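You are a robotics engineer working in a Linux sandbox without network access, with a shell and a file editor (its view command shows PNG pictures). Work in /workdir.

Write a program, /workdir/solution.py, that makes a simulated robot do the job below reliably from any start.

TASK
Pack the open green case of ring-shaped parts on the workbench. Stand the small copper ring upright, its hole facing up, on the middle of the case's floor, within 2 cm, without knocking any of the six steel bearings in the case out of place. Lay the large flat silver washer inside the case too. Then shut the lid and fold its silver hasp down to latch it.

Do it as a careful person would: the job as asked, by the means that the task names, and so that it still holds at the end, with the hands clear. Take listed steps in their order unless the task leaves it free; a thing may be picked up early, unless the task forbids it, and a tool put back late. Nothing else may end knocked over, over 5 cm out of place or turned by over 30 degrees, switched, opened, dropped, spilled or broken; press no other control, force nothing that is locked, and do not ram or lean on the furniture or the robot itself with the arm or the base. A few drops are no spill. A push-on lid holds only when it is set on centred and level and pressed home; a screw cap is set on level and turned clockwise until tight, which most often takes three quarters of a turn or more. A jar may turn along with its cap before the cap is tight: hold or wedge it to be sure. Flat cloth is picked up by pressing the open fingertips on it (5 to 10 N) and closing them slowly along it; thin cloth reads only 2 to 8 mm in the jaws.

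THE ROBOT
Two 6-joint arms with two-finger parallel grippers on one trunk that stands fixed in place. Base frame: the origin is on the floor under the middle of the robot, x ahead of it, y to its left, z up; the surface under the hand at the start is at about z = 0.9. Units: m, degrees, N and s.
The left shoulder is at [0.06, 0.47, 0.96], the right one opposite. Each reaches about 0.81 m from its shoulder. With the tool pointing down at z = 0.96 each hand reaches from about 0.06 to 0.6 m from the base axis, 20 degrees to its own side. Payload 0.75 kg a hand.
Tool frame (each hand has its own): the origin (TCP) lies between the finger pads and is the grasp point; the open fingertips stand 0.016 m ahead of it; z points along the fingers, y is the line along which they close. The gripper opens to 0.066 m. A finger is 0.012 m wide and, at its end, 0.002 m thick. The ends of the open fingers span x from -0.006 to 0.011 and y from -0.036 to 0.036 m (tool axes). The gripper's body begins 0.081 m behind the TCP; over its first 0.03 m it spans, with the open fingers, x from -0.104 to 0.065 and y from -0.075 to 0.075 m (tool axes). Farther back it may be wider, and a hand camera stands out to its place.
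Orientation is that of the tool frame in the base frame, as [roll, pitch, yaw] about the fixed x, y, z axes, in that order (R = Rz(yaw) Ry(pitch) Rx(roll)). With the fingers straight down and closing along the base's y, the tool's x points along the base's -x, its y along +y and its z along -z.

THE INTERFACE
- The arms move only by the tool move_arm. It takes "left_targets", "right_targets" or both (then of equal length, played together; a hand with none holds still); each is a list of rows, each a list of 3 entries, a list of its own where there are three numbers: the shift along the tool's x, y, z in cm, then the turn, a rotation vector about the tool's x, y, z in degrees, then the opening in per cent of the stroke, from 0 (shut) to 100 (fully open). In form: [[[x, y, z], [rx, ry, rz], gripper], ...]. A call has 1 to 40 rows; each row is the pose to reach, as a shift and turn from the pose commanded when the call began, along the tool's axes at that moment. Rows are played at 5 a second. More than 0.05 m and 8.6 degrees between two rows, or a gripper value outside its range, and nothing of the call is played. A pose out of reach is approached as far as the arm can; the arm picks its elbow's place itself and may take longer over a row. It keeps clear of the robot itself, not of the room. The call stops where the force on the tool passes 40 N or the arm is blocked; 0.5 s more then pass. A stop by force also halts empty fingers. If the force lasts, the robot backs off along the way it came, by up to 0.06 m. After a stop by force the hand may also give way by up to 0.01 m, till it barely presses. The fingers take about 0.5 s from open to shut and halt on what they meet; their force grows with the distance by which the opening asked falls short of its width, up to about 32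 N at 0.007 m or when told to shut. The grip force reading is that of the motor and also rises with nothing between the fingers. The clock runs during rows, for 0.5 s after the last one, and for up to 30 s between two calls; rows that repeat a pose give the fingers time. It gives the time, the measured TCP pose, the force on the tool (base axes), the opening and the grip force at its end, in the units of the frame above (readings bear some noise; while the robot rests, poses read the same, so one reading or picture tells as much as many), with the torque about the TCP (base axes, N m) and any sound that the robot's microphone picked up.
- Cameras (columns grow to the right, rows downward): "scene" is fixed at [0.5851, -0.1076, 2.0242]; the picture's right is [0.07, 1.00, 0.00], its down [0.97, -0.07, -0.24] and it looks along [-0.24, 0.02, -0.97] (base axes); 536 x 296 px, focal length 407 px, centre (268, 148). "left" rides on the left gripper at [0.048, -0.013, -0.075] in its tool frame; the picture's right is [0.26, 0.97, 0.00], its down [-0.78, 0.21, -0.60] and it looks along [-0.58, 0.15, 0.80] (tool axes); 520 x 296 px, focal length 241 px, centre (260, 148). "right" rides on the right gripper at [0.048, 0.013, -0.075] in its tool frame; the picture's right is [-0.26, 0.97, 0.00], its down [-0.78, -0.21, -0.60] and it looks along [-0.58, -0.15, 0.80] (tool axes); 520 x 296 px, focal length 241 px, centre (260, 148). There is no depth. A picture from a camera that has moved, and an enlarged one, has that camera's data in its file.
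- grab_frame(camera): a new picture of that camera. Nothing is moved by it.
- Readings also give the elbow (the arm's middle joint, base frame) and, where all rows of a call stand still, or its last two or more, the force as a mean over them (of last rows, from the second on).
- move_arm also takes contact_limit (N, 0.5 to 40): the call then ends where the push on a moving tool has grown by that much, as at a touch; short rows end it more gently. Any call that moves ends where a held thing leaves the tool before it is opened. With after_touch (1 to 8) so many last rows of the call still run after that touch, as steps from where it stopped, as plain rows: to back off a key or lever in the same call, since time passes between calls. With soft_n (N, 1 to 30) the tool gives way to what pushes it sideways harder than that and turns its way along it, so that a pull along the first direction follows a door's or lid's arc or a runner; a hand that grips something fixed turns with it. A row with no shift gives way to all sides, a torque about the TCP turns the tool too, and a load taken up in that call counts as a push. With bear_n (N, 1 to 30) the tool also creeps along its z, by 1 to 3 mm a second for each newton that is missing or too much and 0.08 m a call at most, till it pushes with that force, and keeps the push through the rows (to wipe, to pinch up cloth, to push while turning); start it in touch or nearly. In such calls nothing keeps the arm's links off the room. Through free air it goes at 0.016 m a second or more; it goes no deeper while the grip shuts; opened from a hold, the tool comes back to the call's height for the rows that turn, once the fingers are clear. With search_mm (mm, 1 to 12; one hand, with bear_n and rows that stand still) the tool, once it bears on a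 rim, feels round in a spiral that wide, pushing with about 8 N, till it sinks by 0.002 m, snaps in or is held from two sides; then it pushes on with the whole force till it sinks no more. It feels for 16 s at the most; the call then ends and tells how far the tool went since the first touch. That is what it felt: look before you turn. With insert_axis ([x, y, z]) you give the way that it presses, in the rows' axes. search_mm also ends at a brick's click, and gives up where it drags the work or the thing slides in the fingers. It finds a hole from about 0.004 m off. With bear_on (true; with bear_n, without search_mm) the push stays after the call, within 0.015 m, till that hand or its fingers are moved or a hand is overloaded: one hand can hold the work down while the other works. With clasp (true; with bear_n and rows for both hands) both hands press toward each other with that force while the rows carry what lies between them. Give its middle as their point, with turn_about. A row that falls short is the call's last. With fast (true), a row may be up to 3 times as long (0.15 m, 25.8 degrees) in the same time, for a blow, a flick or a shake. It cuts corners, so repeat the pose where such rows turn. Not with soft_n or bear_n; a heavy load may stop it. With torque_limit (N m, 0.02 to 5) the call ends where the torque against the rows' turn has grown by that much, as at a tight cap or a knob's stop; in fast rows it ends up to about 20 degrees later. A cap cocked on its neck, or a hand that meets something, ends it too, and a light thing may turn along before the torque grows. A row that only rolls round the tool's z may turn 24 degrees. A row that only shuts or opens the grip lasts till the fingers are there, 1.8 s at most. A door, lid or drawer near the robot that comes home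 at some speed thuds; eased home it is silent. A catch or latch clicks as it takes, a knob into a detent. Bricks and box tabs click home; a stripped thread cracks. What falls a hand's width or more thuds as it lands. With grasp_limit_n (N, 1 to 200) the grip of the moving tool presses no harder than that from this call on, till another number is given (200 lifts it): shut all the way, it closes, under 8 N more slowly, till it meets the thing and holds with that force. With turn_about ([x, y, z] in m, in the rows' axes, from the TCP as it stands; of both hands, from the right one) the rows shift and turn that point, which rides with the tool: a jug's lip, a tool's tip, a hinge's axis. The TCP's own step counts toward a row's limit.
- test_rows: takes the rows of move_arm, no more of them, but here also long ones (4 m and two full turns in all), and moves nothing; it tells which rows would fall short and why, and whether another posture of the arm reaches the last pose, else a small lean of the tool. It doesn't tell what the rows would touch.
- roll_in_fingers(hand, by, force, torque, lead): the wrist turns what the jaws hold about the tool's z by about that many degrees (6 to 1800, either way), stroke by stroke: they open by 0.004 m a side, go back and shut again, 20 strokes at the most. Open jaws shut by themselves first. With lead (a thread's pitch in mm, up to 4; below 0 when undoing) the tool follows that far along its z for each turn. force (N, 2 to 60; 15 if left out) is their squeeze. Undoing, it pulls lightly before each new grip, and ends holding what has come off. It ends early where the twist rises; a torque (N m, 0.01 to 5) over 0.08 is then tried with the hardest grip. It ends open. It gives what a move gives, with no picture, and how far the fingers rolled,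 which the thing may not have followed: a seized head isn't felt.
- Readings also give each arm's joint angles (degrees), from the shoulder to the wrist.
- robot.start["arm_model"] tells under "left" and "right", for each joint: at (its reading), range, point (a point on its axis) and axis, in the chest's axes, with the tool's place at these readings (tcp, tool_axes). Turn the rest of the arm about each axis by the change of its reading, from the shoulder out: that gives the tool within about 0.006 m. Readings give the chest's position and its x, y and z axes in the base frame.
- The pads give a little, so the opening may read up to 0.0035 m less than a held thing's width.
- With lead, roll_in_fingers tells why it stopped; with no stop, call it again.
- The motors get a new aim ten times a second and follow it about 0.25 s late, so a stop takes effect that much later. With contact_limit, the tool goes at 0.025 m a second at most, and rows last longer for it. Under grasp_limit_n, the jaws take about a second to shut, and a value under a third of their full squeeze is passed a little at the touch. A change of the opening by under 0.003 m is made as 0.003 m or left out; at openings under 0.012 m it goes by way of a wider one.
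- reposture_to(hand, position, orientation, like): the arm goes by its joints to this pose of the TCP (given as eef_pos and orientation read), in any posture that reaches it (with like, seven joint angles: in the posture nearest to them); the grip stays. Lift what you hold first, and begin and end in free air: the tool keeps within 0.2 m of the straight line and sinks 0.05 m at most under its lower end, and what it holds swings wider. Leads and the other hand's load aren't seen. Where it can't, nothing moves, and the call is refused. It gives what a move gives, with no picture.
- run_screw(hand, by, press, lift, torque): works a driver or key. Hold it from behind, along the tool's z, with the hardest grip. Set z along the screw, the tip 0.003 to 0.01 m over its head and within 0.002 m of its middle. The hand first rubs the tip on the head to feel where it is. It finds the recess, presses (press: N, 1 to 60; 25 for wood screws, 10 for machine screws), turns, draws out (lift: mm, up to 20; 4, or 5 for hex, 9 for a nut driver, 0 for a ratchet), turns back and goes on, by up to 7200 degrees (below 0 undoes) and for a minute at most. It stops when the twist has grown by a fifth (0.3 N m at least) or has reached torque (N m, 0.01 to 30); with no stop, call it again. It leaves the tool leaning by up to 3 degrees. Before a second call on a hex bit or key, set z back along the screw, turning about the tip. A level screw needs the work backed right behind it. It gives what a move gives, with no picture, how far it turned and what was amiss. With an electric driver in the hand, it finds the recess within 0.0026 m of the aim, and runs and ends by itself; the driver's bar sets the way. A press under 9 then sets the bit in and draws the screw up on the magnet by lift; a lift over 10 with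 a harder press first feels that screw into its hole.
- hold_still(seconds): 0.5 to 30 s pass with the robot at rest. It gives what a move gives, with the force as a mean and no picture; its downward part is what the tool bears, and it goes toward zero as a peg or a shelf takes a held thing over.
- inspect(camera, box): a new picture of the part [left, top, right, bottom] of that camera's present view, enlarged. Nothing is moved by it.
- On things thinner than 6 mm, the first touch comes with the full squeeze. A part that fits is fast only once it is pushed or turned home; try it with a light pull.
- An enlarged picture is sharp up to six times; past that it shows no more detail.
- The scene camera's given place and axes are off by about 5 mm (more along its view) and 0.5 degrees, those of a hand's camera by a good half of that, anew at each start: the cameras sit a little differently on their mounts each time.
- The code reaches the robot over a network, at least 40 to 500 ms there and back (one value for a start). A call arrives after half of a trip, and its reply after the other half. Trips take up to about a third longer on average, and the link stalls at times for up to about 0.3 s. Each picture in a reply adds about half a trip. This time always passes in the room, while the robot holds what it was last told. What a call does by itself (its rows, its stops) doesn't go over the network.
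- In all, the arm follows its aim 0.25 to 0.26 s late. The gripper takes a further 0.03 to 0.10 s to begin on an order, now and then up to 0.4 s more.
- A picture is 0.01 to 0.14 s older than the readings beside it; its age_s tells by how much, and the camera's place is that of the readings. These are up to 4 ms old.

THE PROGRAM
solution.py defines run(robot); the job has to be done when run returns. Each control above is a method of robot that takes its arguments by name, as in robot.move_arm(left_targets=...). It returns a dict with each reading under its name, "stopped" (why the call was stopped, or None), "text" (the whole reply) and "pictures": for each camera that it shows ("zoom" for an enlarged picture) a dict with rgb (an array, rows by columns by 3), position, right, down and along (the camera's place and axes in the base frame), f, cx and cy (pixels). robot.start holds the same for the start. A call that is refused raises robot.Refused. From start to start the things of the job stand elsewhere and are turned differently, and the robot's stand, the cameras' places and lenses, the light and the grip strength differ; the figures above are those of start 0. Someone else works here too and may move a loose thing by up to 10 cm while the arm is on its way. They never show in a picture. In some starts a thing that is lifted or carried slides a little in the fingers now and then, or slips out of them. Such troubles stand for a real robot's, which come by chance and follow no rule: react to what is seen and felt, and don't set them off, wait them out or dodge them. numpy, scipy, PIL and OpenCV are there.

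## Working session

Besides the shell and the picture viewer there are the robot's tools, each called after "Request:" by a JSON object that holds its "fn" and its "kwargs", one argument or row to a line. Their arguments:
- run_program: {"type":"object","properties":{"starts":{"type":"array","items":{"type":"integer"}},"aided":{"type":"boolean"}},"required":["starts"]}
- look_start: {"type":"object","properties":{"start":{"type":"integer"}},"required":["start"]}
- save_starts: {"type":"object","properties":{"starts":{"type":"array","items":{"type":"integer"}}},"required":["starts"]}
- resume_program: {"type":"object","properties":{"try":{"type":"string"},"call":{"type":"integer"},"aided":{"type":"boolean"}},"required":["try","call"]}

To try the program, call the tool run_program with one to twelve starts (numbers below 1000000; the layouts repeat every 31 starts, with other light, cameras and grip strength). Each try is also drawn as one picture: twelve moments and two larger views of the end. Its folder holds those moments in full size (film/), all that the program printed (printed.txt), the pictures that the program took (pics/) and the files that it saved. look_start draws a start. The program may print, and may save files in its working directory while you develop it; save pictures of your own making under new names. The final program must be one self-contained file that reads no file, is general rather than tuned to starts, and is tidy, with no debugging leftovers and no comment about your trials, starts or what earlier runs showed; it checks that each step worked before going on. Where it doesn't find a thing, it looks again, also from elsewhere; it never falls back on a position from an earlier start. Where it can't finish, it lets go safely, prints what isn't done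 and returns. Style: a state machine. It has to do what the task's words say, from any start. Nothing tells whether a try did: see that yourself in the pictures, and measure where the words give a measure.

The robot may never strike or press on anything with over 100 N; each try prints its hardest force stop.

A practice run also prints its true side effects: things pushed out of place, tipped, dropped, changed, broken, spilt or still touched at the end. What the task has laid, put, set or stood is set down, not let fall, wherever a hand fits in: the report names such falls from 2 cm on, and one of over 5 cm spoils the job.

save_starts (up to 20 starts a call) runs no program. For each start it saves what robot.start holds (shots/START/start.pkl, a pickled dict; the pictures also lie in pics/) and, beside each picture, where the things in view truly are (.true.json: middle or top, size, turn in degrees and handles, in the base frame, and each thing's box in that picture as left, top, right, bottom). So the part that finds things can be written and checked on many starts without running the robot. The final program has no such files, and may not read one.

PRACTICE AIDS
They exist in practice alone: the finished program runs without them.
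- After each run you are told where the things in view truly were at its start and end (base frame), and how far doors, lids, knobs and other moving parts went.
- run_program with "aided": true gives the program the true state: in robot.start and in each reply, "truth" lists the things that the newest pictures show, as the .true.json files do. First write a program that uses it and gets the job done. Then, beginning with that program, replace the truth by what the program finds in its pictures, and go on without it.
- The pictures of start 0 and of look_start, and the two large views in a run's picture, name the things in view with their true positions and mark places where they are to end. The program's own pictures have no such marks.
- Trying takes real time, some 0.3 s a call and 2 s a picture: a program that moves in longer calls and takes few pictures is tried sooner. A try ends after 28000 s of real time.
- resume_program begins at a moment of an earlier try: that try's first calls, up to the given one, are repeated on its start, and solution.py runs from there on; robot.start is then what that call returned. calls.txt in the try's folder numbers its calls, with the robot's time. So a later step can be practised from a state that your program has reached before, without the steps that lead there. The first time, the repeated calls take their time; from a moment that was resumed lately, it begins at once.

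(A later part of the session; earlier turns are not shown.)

```bash
cd /workdir && cat src/e2_job.py
```

```text
# ---------------------------------------------------------------- the job

class GiveUp(Exception):
    """The job cannot be finished."""


class Job:
    """State machine. Each state looks whether its goal holds, works on it if not, and names the next state."""
    STEPS = {"survey": "survey the bench", "place_ring": "stand the ring in the case",
             "place_washer": "lay the washer in the case", "shut_lid": "shut the lid", "latch": "latch the hasp"}
    TRIES = {"survey": 2, "place_ring": 12, "place_washer": 10, "shut_lid": 8, "latch": 3}

    def __init__(self, robot):
        self.robot, self.bench = robot, BenchMap()
        self.left, self.right = self.arms = [Arm(robot, side, self.bench) for side in ("left", "right")]
        self.scene = Camera(robot, "scene")
        self.eye = self.scene.first
        self.case = self.case_seen = self.back = self.clutter = None
        self.stray_green = 100
        self.bearings, self.bearings_in_view, self.misses = [], 0, []
        self.parts, self.slipped = {}, set()
        self.tries = dict.fromkeys(self.TRIES, 0)

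    def run(self):
        state = "survey"
        try:
            while state is not None:
                self.tries[state] += 1
                if self.tries[state] > self.TRIES[state]:
                    raise GiveUp("it did not work in several tries")
                try:
                    state = getattr(self, state)()
                except (self.robot.Refused, ValueError, cv2.error) as trouble:
                    print(f"Trying again to {self.STEPS[state]}: {trouble}")
                    self.let_go()
        except GiveUp as reason:
            self.let_go()
            steps = list(self.STEPS.values())
            print(f"Not done ({reason}): " + ", ".join(steps[steps.index(self.STEPS[state]):]))
        else:
            print("Done: the ring and the washer are in the case, the lid is shut and the hasp is latched.")

    # ------------------------------------------------------------ states

    def survey(self):
        for arm in self.arms:
            self.park(arm)
        tiles = list(self.tiles())
        for view, hidden in tiles:
            self.bench.add(view, hidden)
        self.bench.finish()
        self.clutter = find_clutter(self.bench)
        self.locate_case()
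        self.back = self.case.middle[0] + CASE_X + 0.015
        for kind in (RING, WASHER):
            self.note(kind, self.likeliest(kind, tiles))
        for arm in self.arms:
            self.align(arm)
        self.locate_bearings()
        return "place_ring"

    def place_ring(self):
        ring = self.locate(RING)
        goal = self.case.world([0, 0, FLOOR_Z])
        if ring.lying is None and apart(ring.foot, goal) < 0.012:
            return "place_washer"
        self.transfer(RING, goal)
        return "place_ring"

    def place_washer(self):
        """A washer that slipped and fell in by the wall is taken up again and laid, as long as tries are left."""
        washer = self.locate(WASHER)
        choosy = WASHER in self.slipped and self.tries["place_washer"] < self.TRIES["place_washer"] - 2
        if not self.case.holds(washer.foot, 0.045 if choosy else 0.0):
            self.transfer(WASHER, self.washer_spot())
            return "place_washer"
        ring = self.locate(RING)
        if ring.lying is not None or apart(ring.foot, self.case.middle) > 0.015:
            return "place_ring"
        unseen = self.bearings_in_view - self.bearings_in_place()
        if unseen > 0:
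            print(f"{unseen} of the bearings are no longer seen in their places.")
        return "shut_lid"

    def shut_lid(self):
        """The lid counts as shut if its outline says so, or if it hides what was seen in the case."""
        self.locate_case()
        packed = self.parts_in_place()
        if self.case.lid < 30 or not packed and self.bearings_in_place() < self.bearings_in_view / 2:
            return "latch"
        slant = self.reach_lid(self.right)
        disturbed = self.tries["shut_lid"] == 1 and self.parts_in_place() < packed
        if slant is not None and not disturbed:
            self.lower_lid(self.right, slant)
        self.park(self.right)
        return "place_ring" if disturbed else "shut_lid"

    def latch(self):
        self.locate_case(shut=True)
        latched = self.hold_lid(self.right) and self.press_hasp_home(self.left, self.right)
        self.left.adrift |= not latched
        self.right.ease_off()
        self.let_go()
        return None if latched else "shut_lid"

    # ------------------------------------------------------------ looking

    def zoom(self, middle, times):
        """An enlarged picture of the scene camera, and what the arms hide of it."""
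        size = np.array(self.eye.rgb.shape[1::-1])
        half = size / times / 2
        middle = np.clip(middle, half, size - half)
        frame = np.r_[middle - half, middle + half].round().astype(int).tolist()
        view = self.scene.zoom(frame)
        return view, view.cover(self.left.solids() + self.right.solids())

    def zoom_on(self, point, times):
        return self.zoom(self.eye.pixels(point), times)

    def tiles(self, times=2.75):
        """Overlapping enlarged pictures of all the bench that the scene camera shows."""
        size = np.array(self.eye.rgb.shape[1::-1])
        places = self.bench.grid[::10, ::10]
        wanted = self.eye.pixels(places[on_bench(places, 0.06)])
        for step in np.ndindex(3, 3):
            middle = size / times / 2 + np.array(step) * (size - size / times) / 2
            if np.all(np.abs(wanted - middle) < size / 6, 1).sum() > 5:
                yield self.zoom(middle, times)

    def hand_views(self, near):
        """Pictures of the bench and into the case through the hands, first from nearest to that point."""
        for arm in sorted(self.arms, key=lambda arm: apart(arm.shoulder, near)):
            side = np.sign(arm.shoulder[1])
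            places = [(x, side * y, lean) for x, lean in ((0.29, 0), (0.38, 15)) for y in (0.39, 0.22)] + [(0.29, 0, 5)]
            if self.case is not None:
                places.append((self.case.middle[0] - 0.07, self.case.middle[1] + 0.05 * side, 15))
            for x, y, lean in sorted(places, key=lambda place: apart(np.array(place), near)):
                arm.grip = STROKE
                if arm.move((np.array([x, y, BENCH_Z + 0.17]), tool_axes(0, lean))):
                    yield self.hand_look(arm)
            self.park(arm)

    @staticmethod
    def hand_look(arm):
        view = arm.look()
        return view, ~arm.unhidden(view)

    def locate_case(self, shut=False):
        """Find the case anew: near where it was, in the whole scene, else through the hands."""
        if self.case is not None and self.refit_case(shut):
            return
        self.case_seen = None
        whole = self.scene.grab()
        case = find_case(whole, whole.cover(self.left.solids() + self.right.solids()), shut)
        if case is None:
            case = next(filter(None, (find_case(*view, shut) for view in self.hand_views(np.zeros(3)))), None)
            self.let_go()
        if case is None:
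            raise GiveUp("the case was not found")
        self.case = case
        self.refit_case(shut)

    def refit_case(self, shut=False):
        """Measure the case closely, near where it was. True if it is there."""
        point = self.case.world([0.02, 0, BENCH_Z + 0.06])
        view, hidden = self.zoom_on(point, 1.8)
        case = find_case(view, hidden, shut)
        if case is not None:
            covered = is_green(view.rgb) | view.cover(case.solids()) | hidden
            self.case, self.case_seen = case, (point, grow(covered, 5))
        return case is not None

    def case_has_moved(self):
        """True if new green shows outside the case's last outline. Each alarm raises the bar for the next."""
        if self.case_seen is None:
            return False
        point, before = self.case_seen
        view, hidden = self.zoom_on(point, 1.8)
        new_green = without_specks(is_green(view.rgb) & ~before & ~hidden, 3).sum()
        moved = new_green > self.stray_green
        if moved:
            self.stray_green = 2 * new_green
        return moved

    def sightings(self, kind, view, hidden, near=None):
        """The parts of that kind in the picture; with near, only those close to that part."""
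        if kind is RING:
            found = find_rings(view, hidden, self.case)
        elif near is None:
            found = find_washers(view, hidden, self.case, self.case.middle + BENCH_Z * UP, BENCH_Z, 0.7)
        else:
            found = find_washers(view, hidden, self.case, near.foot, near.foot[2], 0.03)
        return [part for part in found if near is None or apart(part.foot, near.foot) < 0.025]

    def misses_at(self, part):
        """Headings with which a hand has failed to take something at the part's place."""
        return [heading for foot, heading in self.misses if apart(part.foot, foot) < 0.012]

    def likeliest(self, kind, views):
        found = [part for view, hidden in views for part in self.sightings(kind, view, hidden)]
        for part in sorted(found, key=lambda part: (len(self.misses_at(part)), -part.clarity)):
            confirmed = self.confirm(kind, part)
            if confirmed is not None:
                return confirmed
        return None

    def confirm(self, kind, part):
        """The part as the closest picture of the scene camera shows it, or None."""
        if not self.eye.shows(part.foot):
            return None
        return next(iter(self.sightings(kind, *self.zoom_on(part.foot, 6), near=part)), None)

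    def note(self, kind, part):
        self.parts.pop(kind, None)
        if part is not None:
            self.parts[kind] = part

    def locate(self, kind):
        """Find the case and the part anew: where it was, all over the scene, else through the hands."""
        self.locate_case()
        last = self.parts.get(kind)
        part = None if last is None or self.misses_at(last) else self.confirm(kind, last)
        part = part or self.likeliest(kind, self.tiles())
        if part is None or len(self.misses_at(part)) == 3:
            near = last.foot if last is not None else self.right.shoulder if kind is RING else self.left.shoulder
            for seen in (seen for view in self.hand_views(near) for seen in self.sightings(kind, *view)):
                if not self.misses_at(seen):
                    part = seen
                    break
                part = part or seen
            self.let_go()
        if part is None:
            raise GiveUp(f"the {kind.name} was not found")
        self.note(kind, part)
        return part

    def parts_in_place(self):
        """How many of the parts the scene camera shows where they were last seen."""
        seen = [(part, self.confirm(kind, part)) for kind, part in self.parts.items()]
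        return sum(now is not None and apart(now.foot, was.foot) < 0.008 for was, now in seen)

    def locate_bearings(self):
        """Find all the bearings. The hands look for the hidden ones, and line up on those that are known."""
        self.bearings = self.see_bearings()[:BEARING_COUNT]
        self.bearings_in_view = len(self.bearings)
        views = self.hand_views(self.case.middle)
        while len(self.bearings) < BEARING_COUNT and (view := next(views, None)):
            found = find_bearings(*view, self.case)
            gaps = [known - seen for seen in found for known in self.bearings if apart(seen, known) < 3 * BEARING_R]
            shift = np.median(gaps, 0) if gaps else 0
            self.bearings += [seen + shift for seen in found
                              if all(apart(seen + shift, known) > 2 * BEARING_R for known in self.bearings)]
        self.let_go()

    def see_bearings(self):
        view, hidden = self.zoom_on(self.case.world([0, 0, FLOOR_Z]), 3)
        parts = [tube(part.foot + UP * kind.height / 2, np.eye(3), kind.radius + 0.003, kind.height + 0.004)
                 for kind, part in self.parts.items()]
        return find_bearings(view, hidden | view.cover(parts), self.case)

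    def bearings_in_place(self):
        now = self.see_bearings()
        return sum(any(apart(was, bearing) < 0.008 for bearing in now) for was in self.bearings)

    # ------------------------------------------------------------ moving about

    def travel(self, arm, pose):
        """Rise, and go to the pose by the lane in front of the open lid. A stop is tried again once."""
        lane = np.inf if self.case is None else self.case.middle[0] - 0.05
        for _ in range(2):
            gripping = arm.is_gripping
            high = overhead(arm.pose)
            way = [(np.r_[lane, p[1:]], R) for p, R in (high, pose) if p[0] > lane] + [pose]
            if high[0][2] - arm.pose[0][2] < 0.01 or arm.move(high, step=0.015):
                arm.anchor()
                if arm.move(*way, step=0.03):
                    return True
            if gripping and not arm.is_gripping:
                break
        return False

    def park(self, arm):
        if np.linalg.norm(arm.pose[0] - arm.rest[0]) > 0.05:
            self.travel(arm, arm.rest)

    def let_go(self):
        """Put whatever is held back where it was taken, and take both hands out of the way."""
        for arm in self.arms:
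            try:
                if arm.is_gripping:
                    self.travel(arm, overhead(arm.taken_at))
                    arm.move(raised(arm.taken_at, -PRESS), step=0.008)
                    arm.set_grip(arm.opening + 0.01)
                self.park(arm)
            except self.robot.Refused:
                print(f"The {arm.side} arm could not be taken back.")

    def align(self, arm):
        """Look at the bench beside the case till the hand knows its true pose."""
        for aside in (0.22, 0.12, 0.32, 0.0):
            p = np.array([0.3, self.case.middle[1] + np.sign(arm.shoulder[1]) * aside, BENCH_Z + 0.11])
            if self.travel(arm, (p, tool_axes(arm.bearing_of(p) / 2, 5))):
                arm.look()
            if arm.placed_at is not None:
                break
        self.park(arm)

    # ------------------------------------------------------------ the ring and the washer

    def bits(self, kind):
        """The small things that the hand must not touch while it moves a part of that kind."""
        bits = [(self.case.world(bearing), BEARING_R, FLOOR_Z + BEARING_H) for bearing in self.bearings]
        return bits + [(part.foot, other.radius, part.foot[2] + other.height)
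                       for other, part in self.parts.items() if other is not kind]

    def washer_spot(self):
        """The roomiest place on the case's long middle line, on the left arm's side if that is as good."""
        spots = self.case.world(level_grid((-0.004, -0.08), (5, 81), FLOOR_Z, 0.002).reshape(-1, 3))
        room = np.min([apart(spots, middle) - radius for middle, radius, _ in self.bits(WASHER)], 0)
        return spots[np.argmax(room - 0.05 * apart(spots, self.left.shoulder))]

    def transfer(self, kind, goal):
        """Move the part to the goal, or as far toward it as one arm can."""
        part = self.parts[kind]
        plan = Planner(self.arms, self.case, self.back, self.clutter, self.bits(kind), kind, part,
                       self.misses_at(part)).plan(goal)
        if plan is None:
            raise GiveUp(f"no hand gets at the {kind.name}")
        if not self.take(kind, part, plan):
            self.misses.append((part.foot, plan.take[0]))
        elif self.carry(kind, plan) and self.set_down(kind, part, plan):
            self.slipped.discard(kind)
            self.note(kind, Part(plan.goal))
        elif not kind.is_held(plan.arm):
            self.slipped.add(kind)
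            print(f"The {kind.name} slipped out of the fingers.")
        self.let_go()

    def take(self, kind, part, plan):
        """Come down on the part, looking on the way whether it is still there. True if the jaws hold it."""
        arm, pose = plan.arm, kind.grasp(part.foot, *plan.take)
        arm.grip = opening = kind.opening(self.case.holds(part.foot))
        missed_before = bool(self.misses_at(part))
        if not self.travel(arm, overhead(pose)):
            return False
        arm.look()
        for height in kind.hovers:
            if not arm.move(raised(pose, height), step=0.015):
                return False
            seen = self.sightings(kind, *self.hand_look(arm), near=part)
            if seen and (missed_before or apart(seen[0].foot, part.foot) < 0.008):
                pose = kind.grasp(seen[0].foot, *plan.take)
            elif not missed_before and (seen or height == kind.hovers[0]):
                return False
        if not (arm.settle(*raised(pose, kind.hovers[-1]))
                and arm.move(raised(pose, 0 if kind.gap else -PRESS), step=0.004)):
            return False
        arm.set_grip(0.0)
        arm.taken_at, held = arm.pose, kind.is_held(arm)
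        if not held:
            arm.set_grip(opening)
        return held

    def carry(self, kind, plan):
        """Bring the part low over its goal; a goal in the case follows the case. True if the part is still held."""
        arm, inside = plan.arm, self.case.holds(plan.goal)
        local = self.case.local([plan.gate, plan.goal])
        for _ in range(3):
            if not self.travel(arm, overhead(kind.grasp(plan.gate, *plan.leave))):
                return False
            if not (inside and self.case_has_moved()):
                arm.look()
                way = np.linspace(plan.goal, plan.gate, len(plan.lifts)) + np.outer(plan.lifts, UP)
                poses = [kind.grasp(foot, *plan.leave) for foot in way[::-1]]
                return arm.move(*poses, step=0.015) and kind.is_held(arm)
            self.park(arm)
            self.refit_case()
            plan.gate, plan.goal = self.case.world(local)
        return False

    def set_down(self, kind, part, plan):
        """Lower the part till it bears on the ground, and let go. True if it was held till then."""
        arm = plan.arm
        grip_height = arm.taken_at[0][2] - kind.grasp(part.foot, *plan.take)[0][2]
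        pose = raised(kind.grasp(plan.goal, *plan.leave), grip_height)
        if not (arm.move(raised(pose, 0.014), step=0.012) and arm.settle(*raised(pose, 0.014), 0.003, 2)):
            return False
        arm.move(raised(pose, -PRESS), step=0.004)
        if arm.pose[0][2] > pose[0][2] + 0.012:
            return False
        held = kind.is_held(arm)
        arm.set_grip(kind.opening(True))
        return held

    # ------------------------------------------------------------ the lid and the hasp

    def astride(self, angle, slant, depth=0.028):
        """Pose with the lid's right edge between the jaws; they tip from slant to a wedge as the lid comes down."""
        hinge, axes = self.case.lid_frame(angle)
        outward, across, top = axes.T
        tip, sway = (np.radians(np.interp(angle, (15, 70, 110), ends)) for ends in ((28, 0, -slant), (20, 5, 0)))
        R = pointing(np.cos(tip) * across - np.sin(tip) * top - np.tan(sway) * outward, -outward)
        return hinge + axes @ [0.135, -CASE_Y, LID_T / 2] - R @ (TIP - [0, 0, depth]), R

    def reach_lid(self, arm):
        """Bring the open jaws beside the lid's edge. Gives the slant that the reach calls for, or None."""
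        slant = next((s for s in range(12, 40, 2) if arm.stretch(*self.astride(110, s)) < WRIST_REACH), 40)
        arm.grip = STROKE
        p, R = self.astride(self.case.lid, slant, -0.04)
        there = (arm.move((p + self.case.axes @ [-0.06, -0.03, 0.02], R), step=0.03) and arm.move((p, R))
                 and not self.case_has_moved() and arm.settle(p, R, 0.003, 2))
        return slant if there else None

    def lower_lid(self, arm, slant):
        """Guide the lid down between loose jaws, and draw the lower finger out over the rim."""
        loose, start = 0.042, self.case.lid
        end = next(a for a in range(10, 45) if self.astride(a, slant)[0][2]
                   - tips_below(self.astride(a, slant)[1], loose) > BENCH_Z + CASE_H + 0.007)
        if arm.move(self.astride(start, slant), step=0.015):
            arm.grip = loose
            arm.move(*[self.astride(a, slant) for a in np.linspace(start, end, 25)[1:]], step=0.015)
        p, R = arm.pose
        arm.move((p + self.case.axes @ [0, -0.05, 0.004], R), step=0.005)
        arm.move((p + self.case.axes @ [0, -0.08, 0.06], R))

    def hold_lid(self, arm):
        """Press the lid home with shut fingers and keep the case from sliding. True if the lid is down."""
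        spot = self.case.world([0, -0.06, BENCH_Z + CASE_H + LID_T])
        heading = turn("z", arm.bearing_of(spot) + 10)[:, 0]
        for lean in np.radians(range(25, 56, 3)):
            R = pointing(np.sin(lean) * heading - np.cos(lean) * UP, self.case.axes[:, 0])
            pose = (np.r_[(spot - R @ TIP)[:2], spot[2] + tips_below(R, 0)], R)
            if arm.stretch(*raised(pose, 0.03)) < WRIST_REACH - 0.015:
                break
        arm.grip = 0.0
        if not arm.move(raised(pose, 0.06), step=0.03) or self.case_has_moved():
            return False
        arm.move(raised(pose, -0.004), step=0.008)
        arm.bear_down(21)
        return abs(arm.pose[0][2] - pose[0][2]) < 0.008

    def at_hasp(self, angle, off):
        """Pose with the shut fingertips that far off the hasp's plate, when that stands at the angle."""
        ahead, left = self.case.axes.T[:2]
        R = pointing(0.4 * ahead - 0.2 * left - 0.9 * UP, ahead)
        edge = TIP + [np.interp(angle, (0, HASP_OPEN), (-0.004, 0.002)), 0, TIP_SKIN]
        return self.case.world(HASP_PIVOT + turn("y", angle) @ [-off, 0, -0.0205]) - R @ edge, R

    def hasp_angle(self, arm):
        """Look along the case's wall, where the hasp's slant shows. It counts as open unless it is seen down."""
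        arm.grip = STROKE
        viewpoint = self.case.world(HASP_PIVOT + [-0.052, 0.08, 0.032])
        arm.move((viewpoint, turn("z", -48) @ self.at_hasp(0, 0)[1]), step=0.03)
        angle = find_hasp(*self.hand_look(arm), self.case)
        return HASP_OPEN if angle is None else angle

    def stroke_hasp(self, arm, overshoot):
        """Fold the hasp along its arc with shut fingertips, which aim that far beyond it. True if they got there."""
        arm.grip = 0.0
        if not arm.move(raised(self.at_hasp(0, 0.07), 0.055), step=0.03):
            return False
        arm.look()
        above = self.at_hasp(HASP_OPEN, 0.015)
        if not (arm.move(raised(above, 0.02), above) and arm.settle(*self.at_hasp(HASP_OPEN, 0.012), 0.002, 2)):
            return False
        home, R = self.at_hasp(0, 0)
        ahead, swing = self.case.axes[:, 0], np.cross(UP, home - arm.shoulder)
        pressed = home + overshoot * swing / (swing @ ahead)
        arm.move(*[self.at_hasp(a, 0.002) for a in range(HASP_OPEN, -1, -16)], (pressed, R), step=0.003)
        self.case.middle += ahead * max(0, (arm.pose[0] - home) @ ahead)
        arm.move(self.at_hasp(0, 0.008), self.at_hasp(0, 0.04), step=0.008)
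        return True

    def press_hasp_home(self, arm, holder):
        """Stroke ever harder, and once more after the hasp is seen flush, unless the case gives way first."""
        stood, angle, overshoot = self.case.middle.copy(), HASP_OPEN, 0.007
        while overshoot < 0.032:
            before, angle = angle, self.hasp_angle(arm) if self.stroke_hasp(arm, overshoot) else HASP_OPEN
            if apart(self.case.middle, stood) > 0.006:
                return min(before, angle) < 2 * HASP_FLUSH
            if max(before, angle) < HASP_FLUSH or not holder.is_bearing():
                break
            overshoot += 0.003 if angle < HASP_FLUSH else 0.0055
        return angle < HASP_FLUSH


def run(robot):
    Job(robot).run()
```

```bash
cd /workdir && cat src/a_head.py src/b_cam.py src/c1_case.py src/c2_find.py
```

```text
"""Pack the bearing case: stand the copper ring in it, add the washer, shut the lid, latch the hasp.

All places are kept in the frame of a top view of the bench that is stitched from the scene camera.
Each hand finds its true pose in that frame by matching its own camera against the wood's grain.
"""
from dataclasses import dataclass

import cv2
import numpy as np
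from scipy.optimize import least_squares
from scipy.spatial.transform import Rotation as Rot

UP = np.array([0.0, 0.0, 1.0])
BENCH_Z = 0.9
WORK_AREA = (0.25, -0.56), (0.70, 0.62)
WOOD_RED, WOOD_YELLOW = 0.10, 0.22

# The parts (m).
RING_R, RING_H = 0.010, 0.016
WASHER_R, WASHER_H = 0.018, 0.002
BEARING_R, BEARING_H, BEARING_COUNT = 0.011, 0.007, 6
CASE_X, CASE_Y, CASE_H, CASE_WALL = 0.085, 0.130, 0.048, 0.007
FLOOR_Z = BENCH_Z + 0.005
LID_T = 0.012
HASP_PIVOT = np.array([-0.088, 0.0, BENCH_Z + 0.057])
HASP_LENGTH = 0.030
HASP_OPEN, HASP_FLUSH = 80, 5.5

# The hand (m, tool axes).
STROKE = 0.066
TIP = np.array([0.0032, 0.0, 0.016])
TIP_HALF = 0.0048
WRIST_BACK = 0.2
TIP_SKIN = 0.002
WRIST_REACH = 0.585
CARRY_Z = BENCH_Z + 0.086
PRESS = 0.006


def unit(v):
    return v / np.linalg.norm(v)


def apart(a, b):
    """Level distance."""
    return np.linalg.norm((a - b)[..., :2], axis=-1)


def turn(axis, degrees):
    return Rot.from_euler(axis, degrees, degrees=True).as_matrix()


def rotvec(R):
    return Rot.from_matrix(R).as_rotvec()


def rotmat(v):
    return Rot.from_rotvec(v).as_matrix()


def tool_axes(heading, lean):
    """Tool with level jaws; its fingers point down and, by lean, along heading (the tool's -x)."""
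    return turn("z", heading) @ turn("y", 180 - lean)


def pointing(fingers, ahead):
    """Tool whose fingers point the given way, with its -x as near to ahead as may be."""
    z = unit(np.array(fingers, float))
    x = unit((z @ ahead) * z - ahead)
    return np.stack([x, np.cross(z, x), z], 1)


def box(xs, ys, zs):
    return np.array([(x, y, z) for x in xs for y in ys for z in zs], float)


def grow(mask, size):
    return cv2.dilate(mask.astype(np.uint8), np.ones((size, size), np.uint8)) > 0


def without_specks(mask, size):
    return cv2.morphologyEx(mask.astype(np.uint8), cv2.MORPH_OPEN, np.ones((size, size), np.uint8)) > 0


# ---------------------------------------------------------------- pictures

class View:
    """A picture with its pinhole camera."""

    def __init__(self, rgb, pos, axes, f, centre):
        self.rgb, self.pos, self.axes, self.f, self.centre = rgb, pos, axes, f, centre

    @classmethod
    def of(cls, pic):
        axes = Rot.from_matrix(np.stack([pic["right"], pic["down"], pic["along"]], 1)).as_matrix()
        centre = np.array([pic["cx"], pic["cy"]]) - 0.5
        return cls(np.asarray(pic["rgb"], np.uint8), np.array(pic["position"], float), axes, pic["f"], centre)

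    def placed(self, pos, axes):
        return View(self.rgb, pos, axes, self.f, self.centre)

    def pixels(self, points):
        q = (np.asarray(points, float) - self.pos) @ self.axes
        return self.centre + self.f * q[..., :2] / np.maximum(q[..., 2:], 1e-3)

    def on_level(self, pixels, z):
        q = (np.asarray(pixels, float) - self.centre) / self.f
        ray = np.concatenate([q, np.ones_like(q[..., :1])], -1) @ self.axes.T
        return self.pos + ray * (z - self.pos[2]) / np.minimum(ray[..., 2:], -1e-3)

    def shows(self, points, margin=1):
        uv = self.pixels(points)
        return np.all((uv >= margin) & (uv <= np.array(self.rgb.shape[1::-1]) - 1 - margin), -1)

    def sample(self, image, points):
        uv = np.clip(self.pixels(points), -1e4, 1e4).astype(np.float32)
        return cv2.remap(image, uv[..., 0], uv[..., 1], cv2.INTER_LINEAR, borderMode=cv2.BORDER_REPLICATE)

    def cover(self, solids):
        """Mask of the pixels that the convex solids hide."""
        mask = np.zeros(self.rgb.shape[:2], np.uint8)
        for solid in solids:
            uv = np.clip(self.pixels(solid), -5000, 5000).round().astype(np.int32)
            cv2.fillConvexPoly(mask, cv2.convexHull(uv), 1)
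        return mask > 0


def level_grid(corner, shape, z, cell=0.001):
    i, j = np.meshgrid(np.arange(shape[0]), np.arange(shape[1]), indexing="ij")
    return np.stack([corner[0] + i * cell, corner[1] + j * cell, np.full(i.shape, z)], -1)


def tones(rgb):
    """Log brightness, red over green and green over blue."""
    r, g, b = np.moveaxis(np.log(rgb.astype(np.float32) + 8), -1, 0)
    return (r + g + b) / 3, r - g, g - b


class Camera:
    """One of the robot's cameras. The wood in its first picture tells its colour cast, which is taken out."""

    def __init__(self, robot, name):
        self.robot, self.name = robot, name
        view = View.of(robot.start["pictures"][name])
        grid = level_grid(WORK_AREA[0], (32, 118), BENCH_Z, 0.01)
        light, red, yellow = (view.sample(tone, grid) for tone in tones(cv2.GaussianBlur(view.rgb, (0, 0), 1)))
        wood, cast = view.shows(grid) & (red > -0.1), np.zeros(3)
        if wood.sum() > 100:
            wood &= light >= np.percentile(light[wood], 30)
            cast[::2] = np.median(red[wood]) - WOOD_RED, WOOD_YELLOW - np.median(yellow[wood])
        knees = 200 * np.exp(-cast.clip(-0.22, 0.22))
        self.curves = np.round([np.interp(range(256), (0, 200, 255), (0, k, 255)) for k in knees]).astype(np.uint8)
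        self.first = self.view(robot.start["pictures"][name])

    def view(self, picture):
        view = View.of(picture)
        view.rgb = self.curves[np.arange(3), view.rgb]
        return view

    def grab(self):
        return self.view(self.robot.grab_frame(camera=self.name)["pictures"][self.name])

    def zoom(self, frame):
        return self.view(self.robot.inspect(camera=self.name, box=frame)["pictures"]["zoom"])


def is_green(rgb):
    _, red, yellow = tones(cv2.GaussianBlur(rgb, (0, 0), 0.7))
    return (red < -0.15) & (yellow > 0.3 * red + 0.05)


def outside_by(view, solids, pixels):
    """Signed distance of the pixels from the joint outline of convex solids."""
    distances = []
    for solid in solids:
        uv = view.pixels(solid)
        hull = uv[cv2.convexHull(uv.astype(np.float32), returnPoints=False)[:, 0]]
        edge = np.roll(hull, -1, 0) - hull
        normal = edge[:, ::-1] * [1, -1] / np.maximum(np.linalg.norm(edge, axis=1, keepdims=True), 1e-9)
        distances.append((pixels @ normal.T - (hull * normal).sum(1)).max(1))
    return np.min(distances, 0)


def fit_outline(view, pixels, solids_of, guess, steps, slacks):
    """Parameters at which the solids' outline runs through the pixels, and the misses left."""
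    x = np.array(guess, float) / steps
    for slack in slacks:
        fit = least_squares(lambda p: outside_by(view, solids_of(p * steps), pixels), x,
                            loss="cauchy", f_scale=slack, max_nfev=25)
        x = fit.x
    return x * steps, np.abs(fit.fun)


def outline_of(mask, fine=1):
    """Outer border of a mask that is fine times the picture's size, without the picture's frame."""
    contours, _ = cv2.findContours(mask.astype(np.uint8), cv2.RETR_EXTERNAL, cv2.CHAIN_APPROX_NONE)
    if not contours:
        return np.zeros((0, 2))
    points = np.concatenate(contours)[:, 0]
    inner = np.all((points > 0) & (points < np.array(mask.shape[::-1]) - 1), 1)
    return (points[inner] + 0.5) / fine - 0.5


def enlarge(image, fine):
    return cv2.resize(image, None, fx=fine, fy=fine, interpolation=cv2.INTER_CUBIC)


def grain(rgb, valid):
    """Fine texture of a top view, free of light and shade."""
    light, weight = tones(rgb)[0], valid.astype(np.float32)

    def blur(sigma):
        return cv2.GaussianBlur(light * weight, (0, 0), sigma) / (cv2.GaussianBlur(weight, (0, 0), sigma) + 1e-4)
    return np.clip(blur(1.0) - blur(5.0), -0.15, 0.15) * weight


class BenchMap:
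    """Top view of the bench, one cell a millimetre."""
    CORNER, SHAPE, PATCH = np.array([0.2, -0.62]), (520, 1240), 12

    def __init__(self):
        self.grid = level_grid(self.CORNER, self.SHAPE, BENCH_Z)
        self.rgb = np.zeros(self.SHAPE + (3,), np.uint8)
        self.seen = np.zeros(self.SHAPE, bool)
        self.grain = np.zeros(self.SHAPE, np.float32)

    def add(self, view, hidden=None):
        new = view.shows(self.grid)
        if hidden is not None:
            new &= view.sample(hidden.astype(np.float32), self.grid) < 0.01
        self.rgb[new] = view.sample(view.rgb, self.grid)[new]
        self.seen |= new

    def finish(self):
        self.grain = grain(self.rgb, self.seen & ~grow(is_green(self.rgb), 7))

    def matches(self, view, free, reach):
        """Pixels of the view, and the places on the bench whose grain they show."""
        half = self.PATCH
        middle = (view.pos[:2] + 0.05 * view.axes[:2, 2] - self.CORNER) * 1000
        (i0, j0), (i1, j1) = (np.clip(middle + d, 0, self.SHAPE).astype(int) for d in (-200, 200))
        grid = self.grid[i0:i1, j0:j1]
        ray = grid - view.pos
        valid = view.shows(grid) & (view.sample(free.astype(np.float32), grid) > 0.99)
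        valid &= -ray[..., 2] > 0.45 * np.linalg.norm(ray, axis=-1)
        seen = grain(view.sample(cv2.GaussianBlur(view.rgb, (0, 0), 0.6), grid), valid)
        filled = cv2.boxFilter(valid.astype(np.float32), -1, (2 * half + 1,) * 2, borderType=cv2.BORDER_CONSTANT)
        pixels, places = [], []
        for i, j in np.argwhere(filled[half:-half:8, half:-half:8] > 0.85) * 8:
            a, b = max(0, i0 + i - reach), max(0, j0 + j - reach)
            window = self.grain[a:i0 + i + 2 * half + reach + 1, b:j0 + j + 2 * half + reach + 1]
            score = cv2.matchTemplate(window, seen[i:i + 2 * half + 1, j:j + 2 * half + 1], cv2.TM_CCOEFF_NORMED)
            peak = sharp_peak(score)
            if peak is not None:
                pixels.append(view.pixels(grid[i + half, j + half]))
                places.append(self.CORNER + (peak + [a + half, b + half]) / 1000)
        return np.reshape(pixels, (-1, 2)), np.reshape(places, (-1, 2))

    def register(self, view, free, pivot, doubt):
        """Shift and turn about pivot that set the view right, or None; doubt is (m, rad) of the guess."""
        prior = np.diag(1 / np.repeat(doubt, 3) ** 2)
        x = np.zeros(6)

        def moved(x):
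            R = rotmat(x[3:])
            return view.placed(pivot + x[:3] + R @ (view.pos - pivot), R @ view.axes)

        def misses(x):
            return moved(x).on_level(pixels, BENCH_Z)[:, :2] - places

        for reach, slacks in ((int(8 + 2500 * doubt[0]), (0.005, 0.003, 0.0015)), (8, (0.0015,)), (4, (0.0007,))):
            pixels, places = self.matches(moved(x), free, reach)
            if len(pixels) < 15:
                return None
            if reach > 8:
                miss = misses(x)
                x[:2] -= miss[np.argmax((np.linalg.norm(miss[:, None] - miss, axis=2) < 0.005).sum(1))]
            for slack in np.repeat(slacks, 4):
                miss = misses(x)
                weight = 0.5 / slack / (1 + (miss ** 2).sum(1, keepdims=True) / slack ** 2)
                J = np.stack([((misses(x + 1e-5 * d) - miss) * weight).ravel() / 1e-5 for d in np.eye(6)], 1)
                x = x - np.linalg.solve(J.T @ J + prior, J.T @ (miss * weight).ravel() + prior @ x)
        good = np.linalg.norm(misses(x), axis=1) < 0.001
        return x if good.sum() >= 15 and good.mean() > 0.6 else None


def sharp_peak(score):
    """Place of a correlation's peak, if that is high and sharp both ways."""
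    i, j = np.unravel_index(np.argmax(score), score.shape)
    if score[i, j] < 0.6 or not (0 < i < score.shape[0] - 1 and 0 < j < score.shape[1] - 1):
        return None
    n = score[i - 1:i + 2, j - 1:j + 2].astype(float)
    mixed = (n[0, 2] + n[2, 0] - n[0, 0] - n[2, 2]) / 4
    bend = np.array([[2 * n[1, 1] - n[0, 1] - n[2, 1], mixed], [mixed, 2 * n[1, 1] - n[1, 0] - n[1, 2]]])
    if np.linalg.eigvalsh(bend)[0] < 0.012:
        return None
    return np.array([i, j]) + np.linalg.solve(bend, [(n[2, 1] - n[0, 1]) / 2, (n[1, 2] - n[1, 0]) / 2])


# ---------------------------------------------------------------- finding things

class Case:
    """The case: its middle, its yaw and the lid's angle (degrees). Its own x points to the hinge."""

    def __init__(self, x, y, yaw, lid=0.0):
        self.middle, self.yaw, self.lid = np.array([x, y, 0.0]), yaw, lid
        self.axes = turn("z", yaw)

    def world(self, points):
        return self.middle + np.asarray(points, float) @ self.axes.T

    def local(self, points):
        return (np.asarray(points, float) - self.middle) @ self.axes

    def lid_frame(self, angle):
        """Hinge point and axes: from the hinge to the free edge, along the hinge, out of the lid's top."""
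        a = np.radians(angle)
        axes = np.array([[-np.cos(a), 0, np.sin(a)], [0, 1, 0], [np.sin(a), 0, np.cos(a)]])
        return self.world([CASE_X, 0, BENCH_Z + CASE_H]), self.axes @ axes

    def solids(self):
        hinge, axes = self.lid_frame(self.lid)
        return [self.world(box((-CASE_X, CASE_X), (-CASE_Y, CASE_Y), (BENCH_Z, BENCH_Z + CASE_H))),
                hinge + box((0, 2 * CASE_X), (-CASE_Y, CASE_Y), (0, LID_T)) @ axes.T]

    def hasp_solids(self, angle):
        parts = (box((-0.001, 0), (-0.0115, 0.0115), (-HASP_LENGTH, 0)),
                 box((-0.010, 0), (-0.009, 0.009), (-HASP_LENGTH, 0.002 - HASP_LENGTH)))
        return [self.world(HASP_PIVOT + part @ turn("y", angle).T) for part in parts]

    def holds(self, points, margin=0.0):
        return np.all(np.abs(self.local(points)[..., :2]) + CASE_WALL + margin < [CASE_X, CASE_Y], -1)

    def ground(self, point):
        return FLOOR_Z if self.holds(point) else BENCH_Z


def find_case(view, hidden, shut=False):
    """The case in the largest green patch that has its outline, or None."""
    green = ~without_specks(~is_green(view.rgb), 3)
    _, labels, stats, _ = cv2.connectedComponentsWithStats(green.astype(np.uint8))
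    areas = stats[1:, cv2.CC_STAT_AREA]
    patches = [labels == 1 + i for i in np.argsort(-areas)[:3] if areas[i] > areas.max() / 4]
    return next(filter(None, (fit_case(view, hidden, patch, shut) for patch in patches)), None)


def fit_case(view, hidden, patch, shut):
    """Fit the case's outline to the patch; None if it does not fit."""
    pixels = outline_of(enlarge(patch.astype(np.float32), 2) > 0.5, 2)
    pixels = pixels[~hidden[tuple(pixels.round().astype(int).T[::-1])]]
    x, y, _ = view.on_level(np.argwhere(patch).mean(0)[::-1], BENCH_Z + CASE_H)
    if shut:
        pixels = pixels[view.on_level(pixels, BENCH_Z + CASE_H)[:, 0] < x + 0.7 * CASE_X]
    if len(pixels) < 100:
        return None
    pixels = pixels[::len(pixels) // 300 + 1]
    per_mm = 0.001 * view.f / np.linalg.norm(view.pos - [x, y, BENCH_Z])
    best, best_score = None, 0.0
    for lid in [0] if shut else [110, 60, 10]:
        for yaw in (0, -30, 30):
            count = 3 if shut else 4
            fit, miss = fit_outline(view, pixels, lambda p: Case(*p).solids(), (x - 0.0003 * lid, y, yaw, lid)[:count],
                                    np.array([0.01, 0.01, 4, 5])[:count], per_mm * np.array([15, 4, 1.5]))
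            case = Case(*fit)
            model = view.cover(case.solids()) & ~hidden
            filled = (model & patch).sum() / max((model | patch & ~hidden).sum(), 1)
            score = np.mean(miss < 1 + 2 * per_mm)
            if score > best_score and filled > 0.6 and -15 < case.lid < 125 and abs(case.yaw) < 50:
                best, best_score = case, score
            if best_score > 0.85:
                return best
    return best if best_score > 0.55 else None


class Part:
    """The ring or the washer: the place under its middle and, for a ring that lies, its axis' heading."""

    def __init__(self, foot, lying=None, clarity=0.0):
        self.foot, self.lying, self.clarity = np.array(foot, float), lying, clarity


def on_bench(points, back_margin=0.0):
    low, high = WORK_AREA[0], np.subtract(WORK_AREA[1], (back_margin, 0))
    return np.all((points[..., :2] > low) & (points[..., :2] < high), -1)


def spokes(count=24):
    angles = np.arange(count) * 2 * np.pi / count
    return np.stack([np.cos(angles), np.sin(angles)], 1)


def shifted(image, cells):
    return np.roll(image, -np.round(cells).astype(int), (0, 1))


def tube(middle, axes, radius, length):
    """A cylinder along the last of the axes."""
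    rim = radius * spokes(16) @ axes[:, :2].T
    return np.vstack([middle + rim + end * length / 2 * axes[:, 2] for end in (-1, 1)])


def ring_solid(part):
    if part.lying is None:
        return tube(part.foot + UP * RING_H / 2, np.eye(3), RING_R, RING_H)
    return tube(part.foot + UP * RING_R, turn("z", part.lying) @ turn("y", 90), RING_R, RING_H)


def standing_ring(view, light, foot):
    """The ring near foot whose bright rim and dark hole face up, or None."""
    cell, half = 0.0005, 62
    above = view.on_level(view.pixels(foot + UP * RING_H / 2), foot[2] + RING_H / 2)
    grid = level_grid(above - half * cell, (2 * half + 1,) * 2, foot[2] + RING_H, cell)
    top = view.sample(light, grid)
    step = [shifted(top, u * 0.89 * RING_R / cell) - shifted(top, u * 0.64 * RING_R / cell) for u in spokes()]
    score = (np.percentile(step, 15, axis=0) + np.mean(step, 0))[25:-25, 25:-25] / 2
    i, j = np.unravel_index(np.argmax(score), score.shape)
    return Part(grid[i + 25, j + 25] - UP * RING_H, clarity=score[i, j]) if score[i, j] > 0.3 else None


def lying_ring(view, light, patch, ground):
    """The ring on its side that fills the patch, or None. Its axis runs along the streaks of light on it."""
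    hull = cv2.convexHull(np.argwhere(patch)[:, ::-1].astype(np.int32))
    filled = cv2.fillConvexPoly(np.zeros(patch.shape, np.uint8), hull, 1) > 0
    middle = view.on_level(np.argwhere(filled).mean(0)[::-1], ground + RING_R)
    along, around = np.meshgrid(np.linspace(-0.3, 0.3, 7) * RING_H, np.linspace(-0.9, 0.9, 13))
    best, best_score = None, 0.0
    for heading in range(0, 180, 5):
        axis = turn("z", heading)[:, 0]
        across = unit(np.cross(axis, view.pos - middle))
        barrel = np.stack([along, RING_R * np.sin(around), RING_R * np.cos(around)], -1)
        shade = view.sample(light, middle + barrel @ np.stack([axis, across, np.cross(across, axis)]))
        ring = Part(middle - UP * RING_R, heading)
        model = view.cover([ring_solid(ring)])
        overlap = (model & filled).sum() / (model | filled).sum()
        score = overlap - 0.5 * shade.std(1).mean() / (shade.std() + 0.03)
        if overlap > 0.6 and score > best_score:
            best, best_score = ring, score
    return best


def find_rings(view, hidden, case):
    """All copper patches of the ring's size and shape."""
    light, red, yellow = tones(cv2.GaussianBlur(view.rgb, (0, 0), 0.6))
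    wood = ~hidden & (red > 0) & (yellow > 0.05)
    redder = red - (np.median(red[wood]) if wood.mean() > 0.1 else 0.15)
    copper = (redder > 0.2) & (yellow < 1.6 * red) & ~hidden
    per_mm = 0.001 * view.f / (view.pos[2] - BENCH_Z)
    count, labels, stats, centres = cv2.connectedComponentsWithStats(grow(copper, 3 + 2 * int(per_mm)).astype(np.uint8))
    rings = []
    for label in range(1, count):
        foot = view.on_level(centres[label], BENCH_Z + RING_H / 2)
        foot = view.on_level(centres[label], case.ground(foot) + RING_H / 2) - UP * RING_H / 2
        width = 2 * RING_R * view.f / np.linalg.norm(view.pos - foot)
        if not (on_bench(foot, 0.06) and 8 < width and 0.6 * width < stats[label, 2:4].max() < 2 * width + 3):
            continue
        patch = copper & (labels == label)
        ring = standing_ring(view, light, foot)
        if ring is None or np.mean(grow(view.cover([ring_solid(ring)]), 3 + int(width / 8))[patch]) < 0.85:
            whole = not grow(patch, 5)[hidden].any() and view.shows(foot, 0.6 * width)
            ring = lying_ring(view, light, patch, foot[2]) if whole and redder[patch].max() > 0.35 else None
        if ring is not None:
            rings.append(ring)
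    return rings


class Edges:
    """The edges of light and colour on a level grid of millimetres."""

    def __init__(self, view, grid, valid):
        light, self.red, yellow = (view.sample(tone, grid) for tone in tones(cv2.GaussianBlur(view.rgb, (0, 0), 0.7)))
        di, dj = np.gradient(np.stack([light, 2.5 * self.red, 1.5 * yellow], -1), axis=(0, 1))
        weight = ~grow(~valid, 3)
        self.even, self.mixed, self.total = (cv2.GaussianBlur(t.sum(-1) * weight, (0, 0), 0.8)
                                             for t in (di * di - dj * dj, 2 * di * dj, di * di + dj * dj))

    def circle(self, radius):
        """For each spoke, the strength of the edge that runs round every cell at that radius."""
        radial = [shifted((c * c - s * s) * self.even + 2 * c * s * self.mixed, 1000 * radius * np.array([c, s]))
                  for c, s in spokes()]
        return np.sqrt(np.maximum(radial, 0))


def in_sight(view, hidden, grid):
    return view.shows(grid) & (view.sample(hidden.astype(np.float32), grid) < 0.01)


def find_washers(view, hidden, case, around, level, radius):
    """Plain grey discs of the washer's size with a hole, within radius of around; the clearest first."""
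    half = int(1000 * radius) + 20
    grid = level_grid(around - half / 1000, (2 * half + 1,) * 2, level + WASHER_H)
    valid = in_sight(view, hidden, grid) & on_bench(grid)
    if valid.sum() < 1000:
        return []
    (i0, j0), (i1, j1) = np.argwhere(valid).min(0), np.argwhere(valid).max(0) + 1
    grid, valid = grid[i0:i1, j0:j1], valid[i0:i1, j0:j1]
    edges = Edges(view, grid, valid)
    rim = np.sort(edges.circle(0.98 * WASHER_R), 0)[4:12].mean(0)
    face = np.sqrt(np.median([shifted(edges.total, 600 * WASHER_R * u) for u in spokes(12)], 0))
    score = rim / (face + 0.006) * valid
    washers = []
    for _ in range(4):
        i, j = np.unravel_index(np.argmax(score), score.shape)
        if score[i, j] < 1.2:
            break
        distance = apart(grid, grid[i, j])
        holed = np.sqrt(edges.total[distance < 0.005].mean()) > 1.8 * (face[i, j] + 0.006)
        if holed and abs(np.median(edges.red[valid & (distance < WASHER_R - 0.003)])) < 0.22:
            top = view.on_level(view.pixels(grid[i, j]), case.ground(grid[i, j]) + WASHER_H)
            washers.append(Part(top - UP * WASHER_H, clarity=score[i, j]))
        score[distance < 2 * WASHER_R] = 0
    return washers


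def find_bearings(view, hidden, case):
    """Middles of the nested circles of a bearing's size on the case's floor, in the case's own axes."""
    local = level_grid((-CASE_X, -CASE_Y), (int(2000 * CASE_X), int(2000 * CASE_Y)), FLOOR_Z + BEARING_H)
    grid = case.world(local)
    over_wall = case.holds(view.on_level(view.pixels(grid), BENCH_Z + CASE_H))
    edges = Edges(view, grid, in_sight(view, hidden, grid) & case.holds(grid) & over_wall)
    rings = np.mean([edges.circle(share * BEARING_R) for share in (0.4, 0.6, 0.8, 1.0)], 0)
    score = np.sort(rings, 0)[2:10].mean(0) * case.holds(grid, 0.7 * BEARING_R)
    least, bearings = max(0.05, 0.25 * score.max()), []
    while score.max() > least:
        bearings.append(local[np.unravel_index(np.argmax(score), score.shape)])
        score[apart(local, bearings[-1]) < 2 * BEARING_R] = 0
    return bearings


def find_hasp(view, hidden, case):
    """The angle of a hasp that is nearly down, from its outline on the green wall; None if that does not fit."""
    light, red, _ = tones(cv2.GaussianBlur(view.rgb, (0, 0), 0.7))
    reach = grow(view.cover(case.hasp_solids(0)), 41) & ~hidden
    if reach.sum() < 1000:
        return None
    wall = reach & (red <= np.median(red[reach]))
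    metal = enlarge(np.minimum(red - np.median(red[wall]) - 0.28, light - np.median(light[wall]) + 0.3), 2) > 0
    count, labels = cv2.connectedComponents(without_specks(metal, 5).astype(np.uint8))
    patches = [labels == label for label in range(1, count) if reach[labels[::2, ::2] == label].all()]
    pixels = outline_of(max(patches, key=np.sum), 2)[::2] if patches else []
    if len(pixels) < 50:
        return None
    sideways = view.axes[:, :2]
    fit, miss = fit_outline(view, pixels, lambda p: [solid + sideways @ p[1:] for solid in case.hasp_solids(p[0])],
                            (5, 0, 0), np.array([5, 0.002, 0.002]), (8, 3, 1))
    return fit[0] if np.mean(miss < 1.5) > 0.7 else None


def find_clutter(bench):
    """Cells of the map that are neither wood nor the green case."""
    light, red, yellow = tones(cv2.GaussianBlur(bench.rgb, (0, 0), 1.2))
    known = bench.seen & on_bench(bench.grid) & ~grow(is_green(bench.rgb), 9)
    if not known.any():
        return known
    light, red, yellow = (tone - np.median(tone[known]) for tone in (light, red, yellow))
    odd = known & ((np.abs(red) > 0.17) | (yellow > 0.3) | (yellow < -0.2) & (light < -0.5))
    _, labels, stats, _ = cv2.connectedComponentsWithStats(grow(odd, 5).astype(np.uint8))
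    return odd & (stats[:, 2:4].max(1) > 22)[labels]
```

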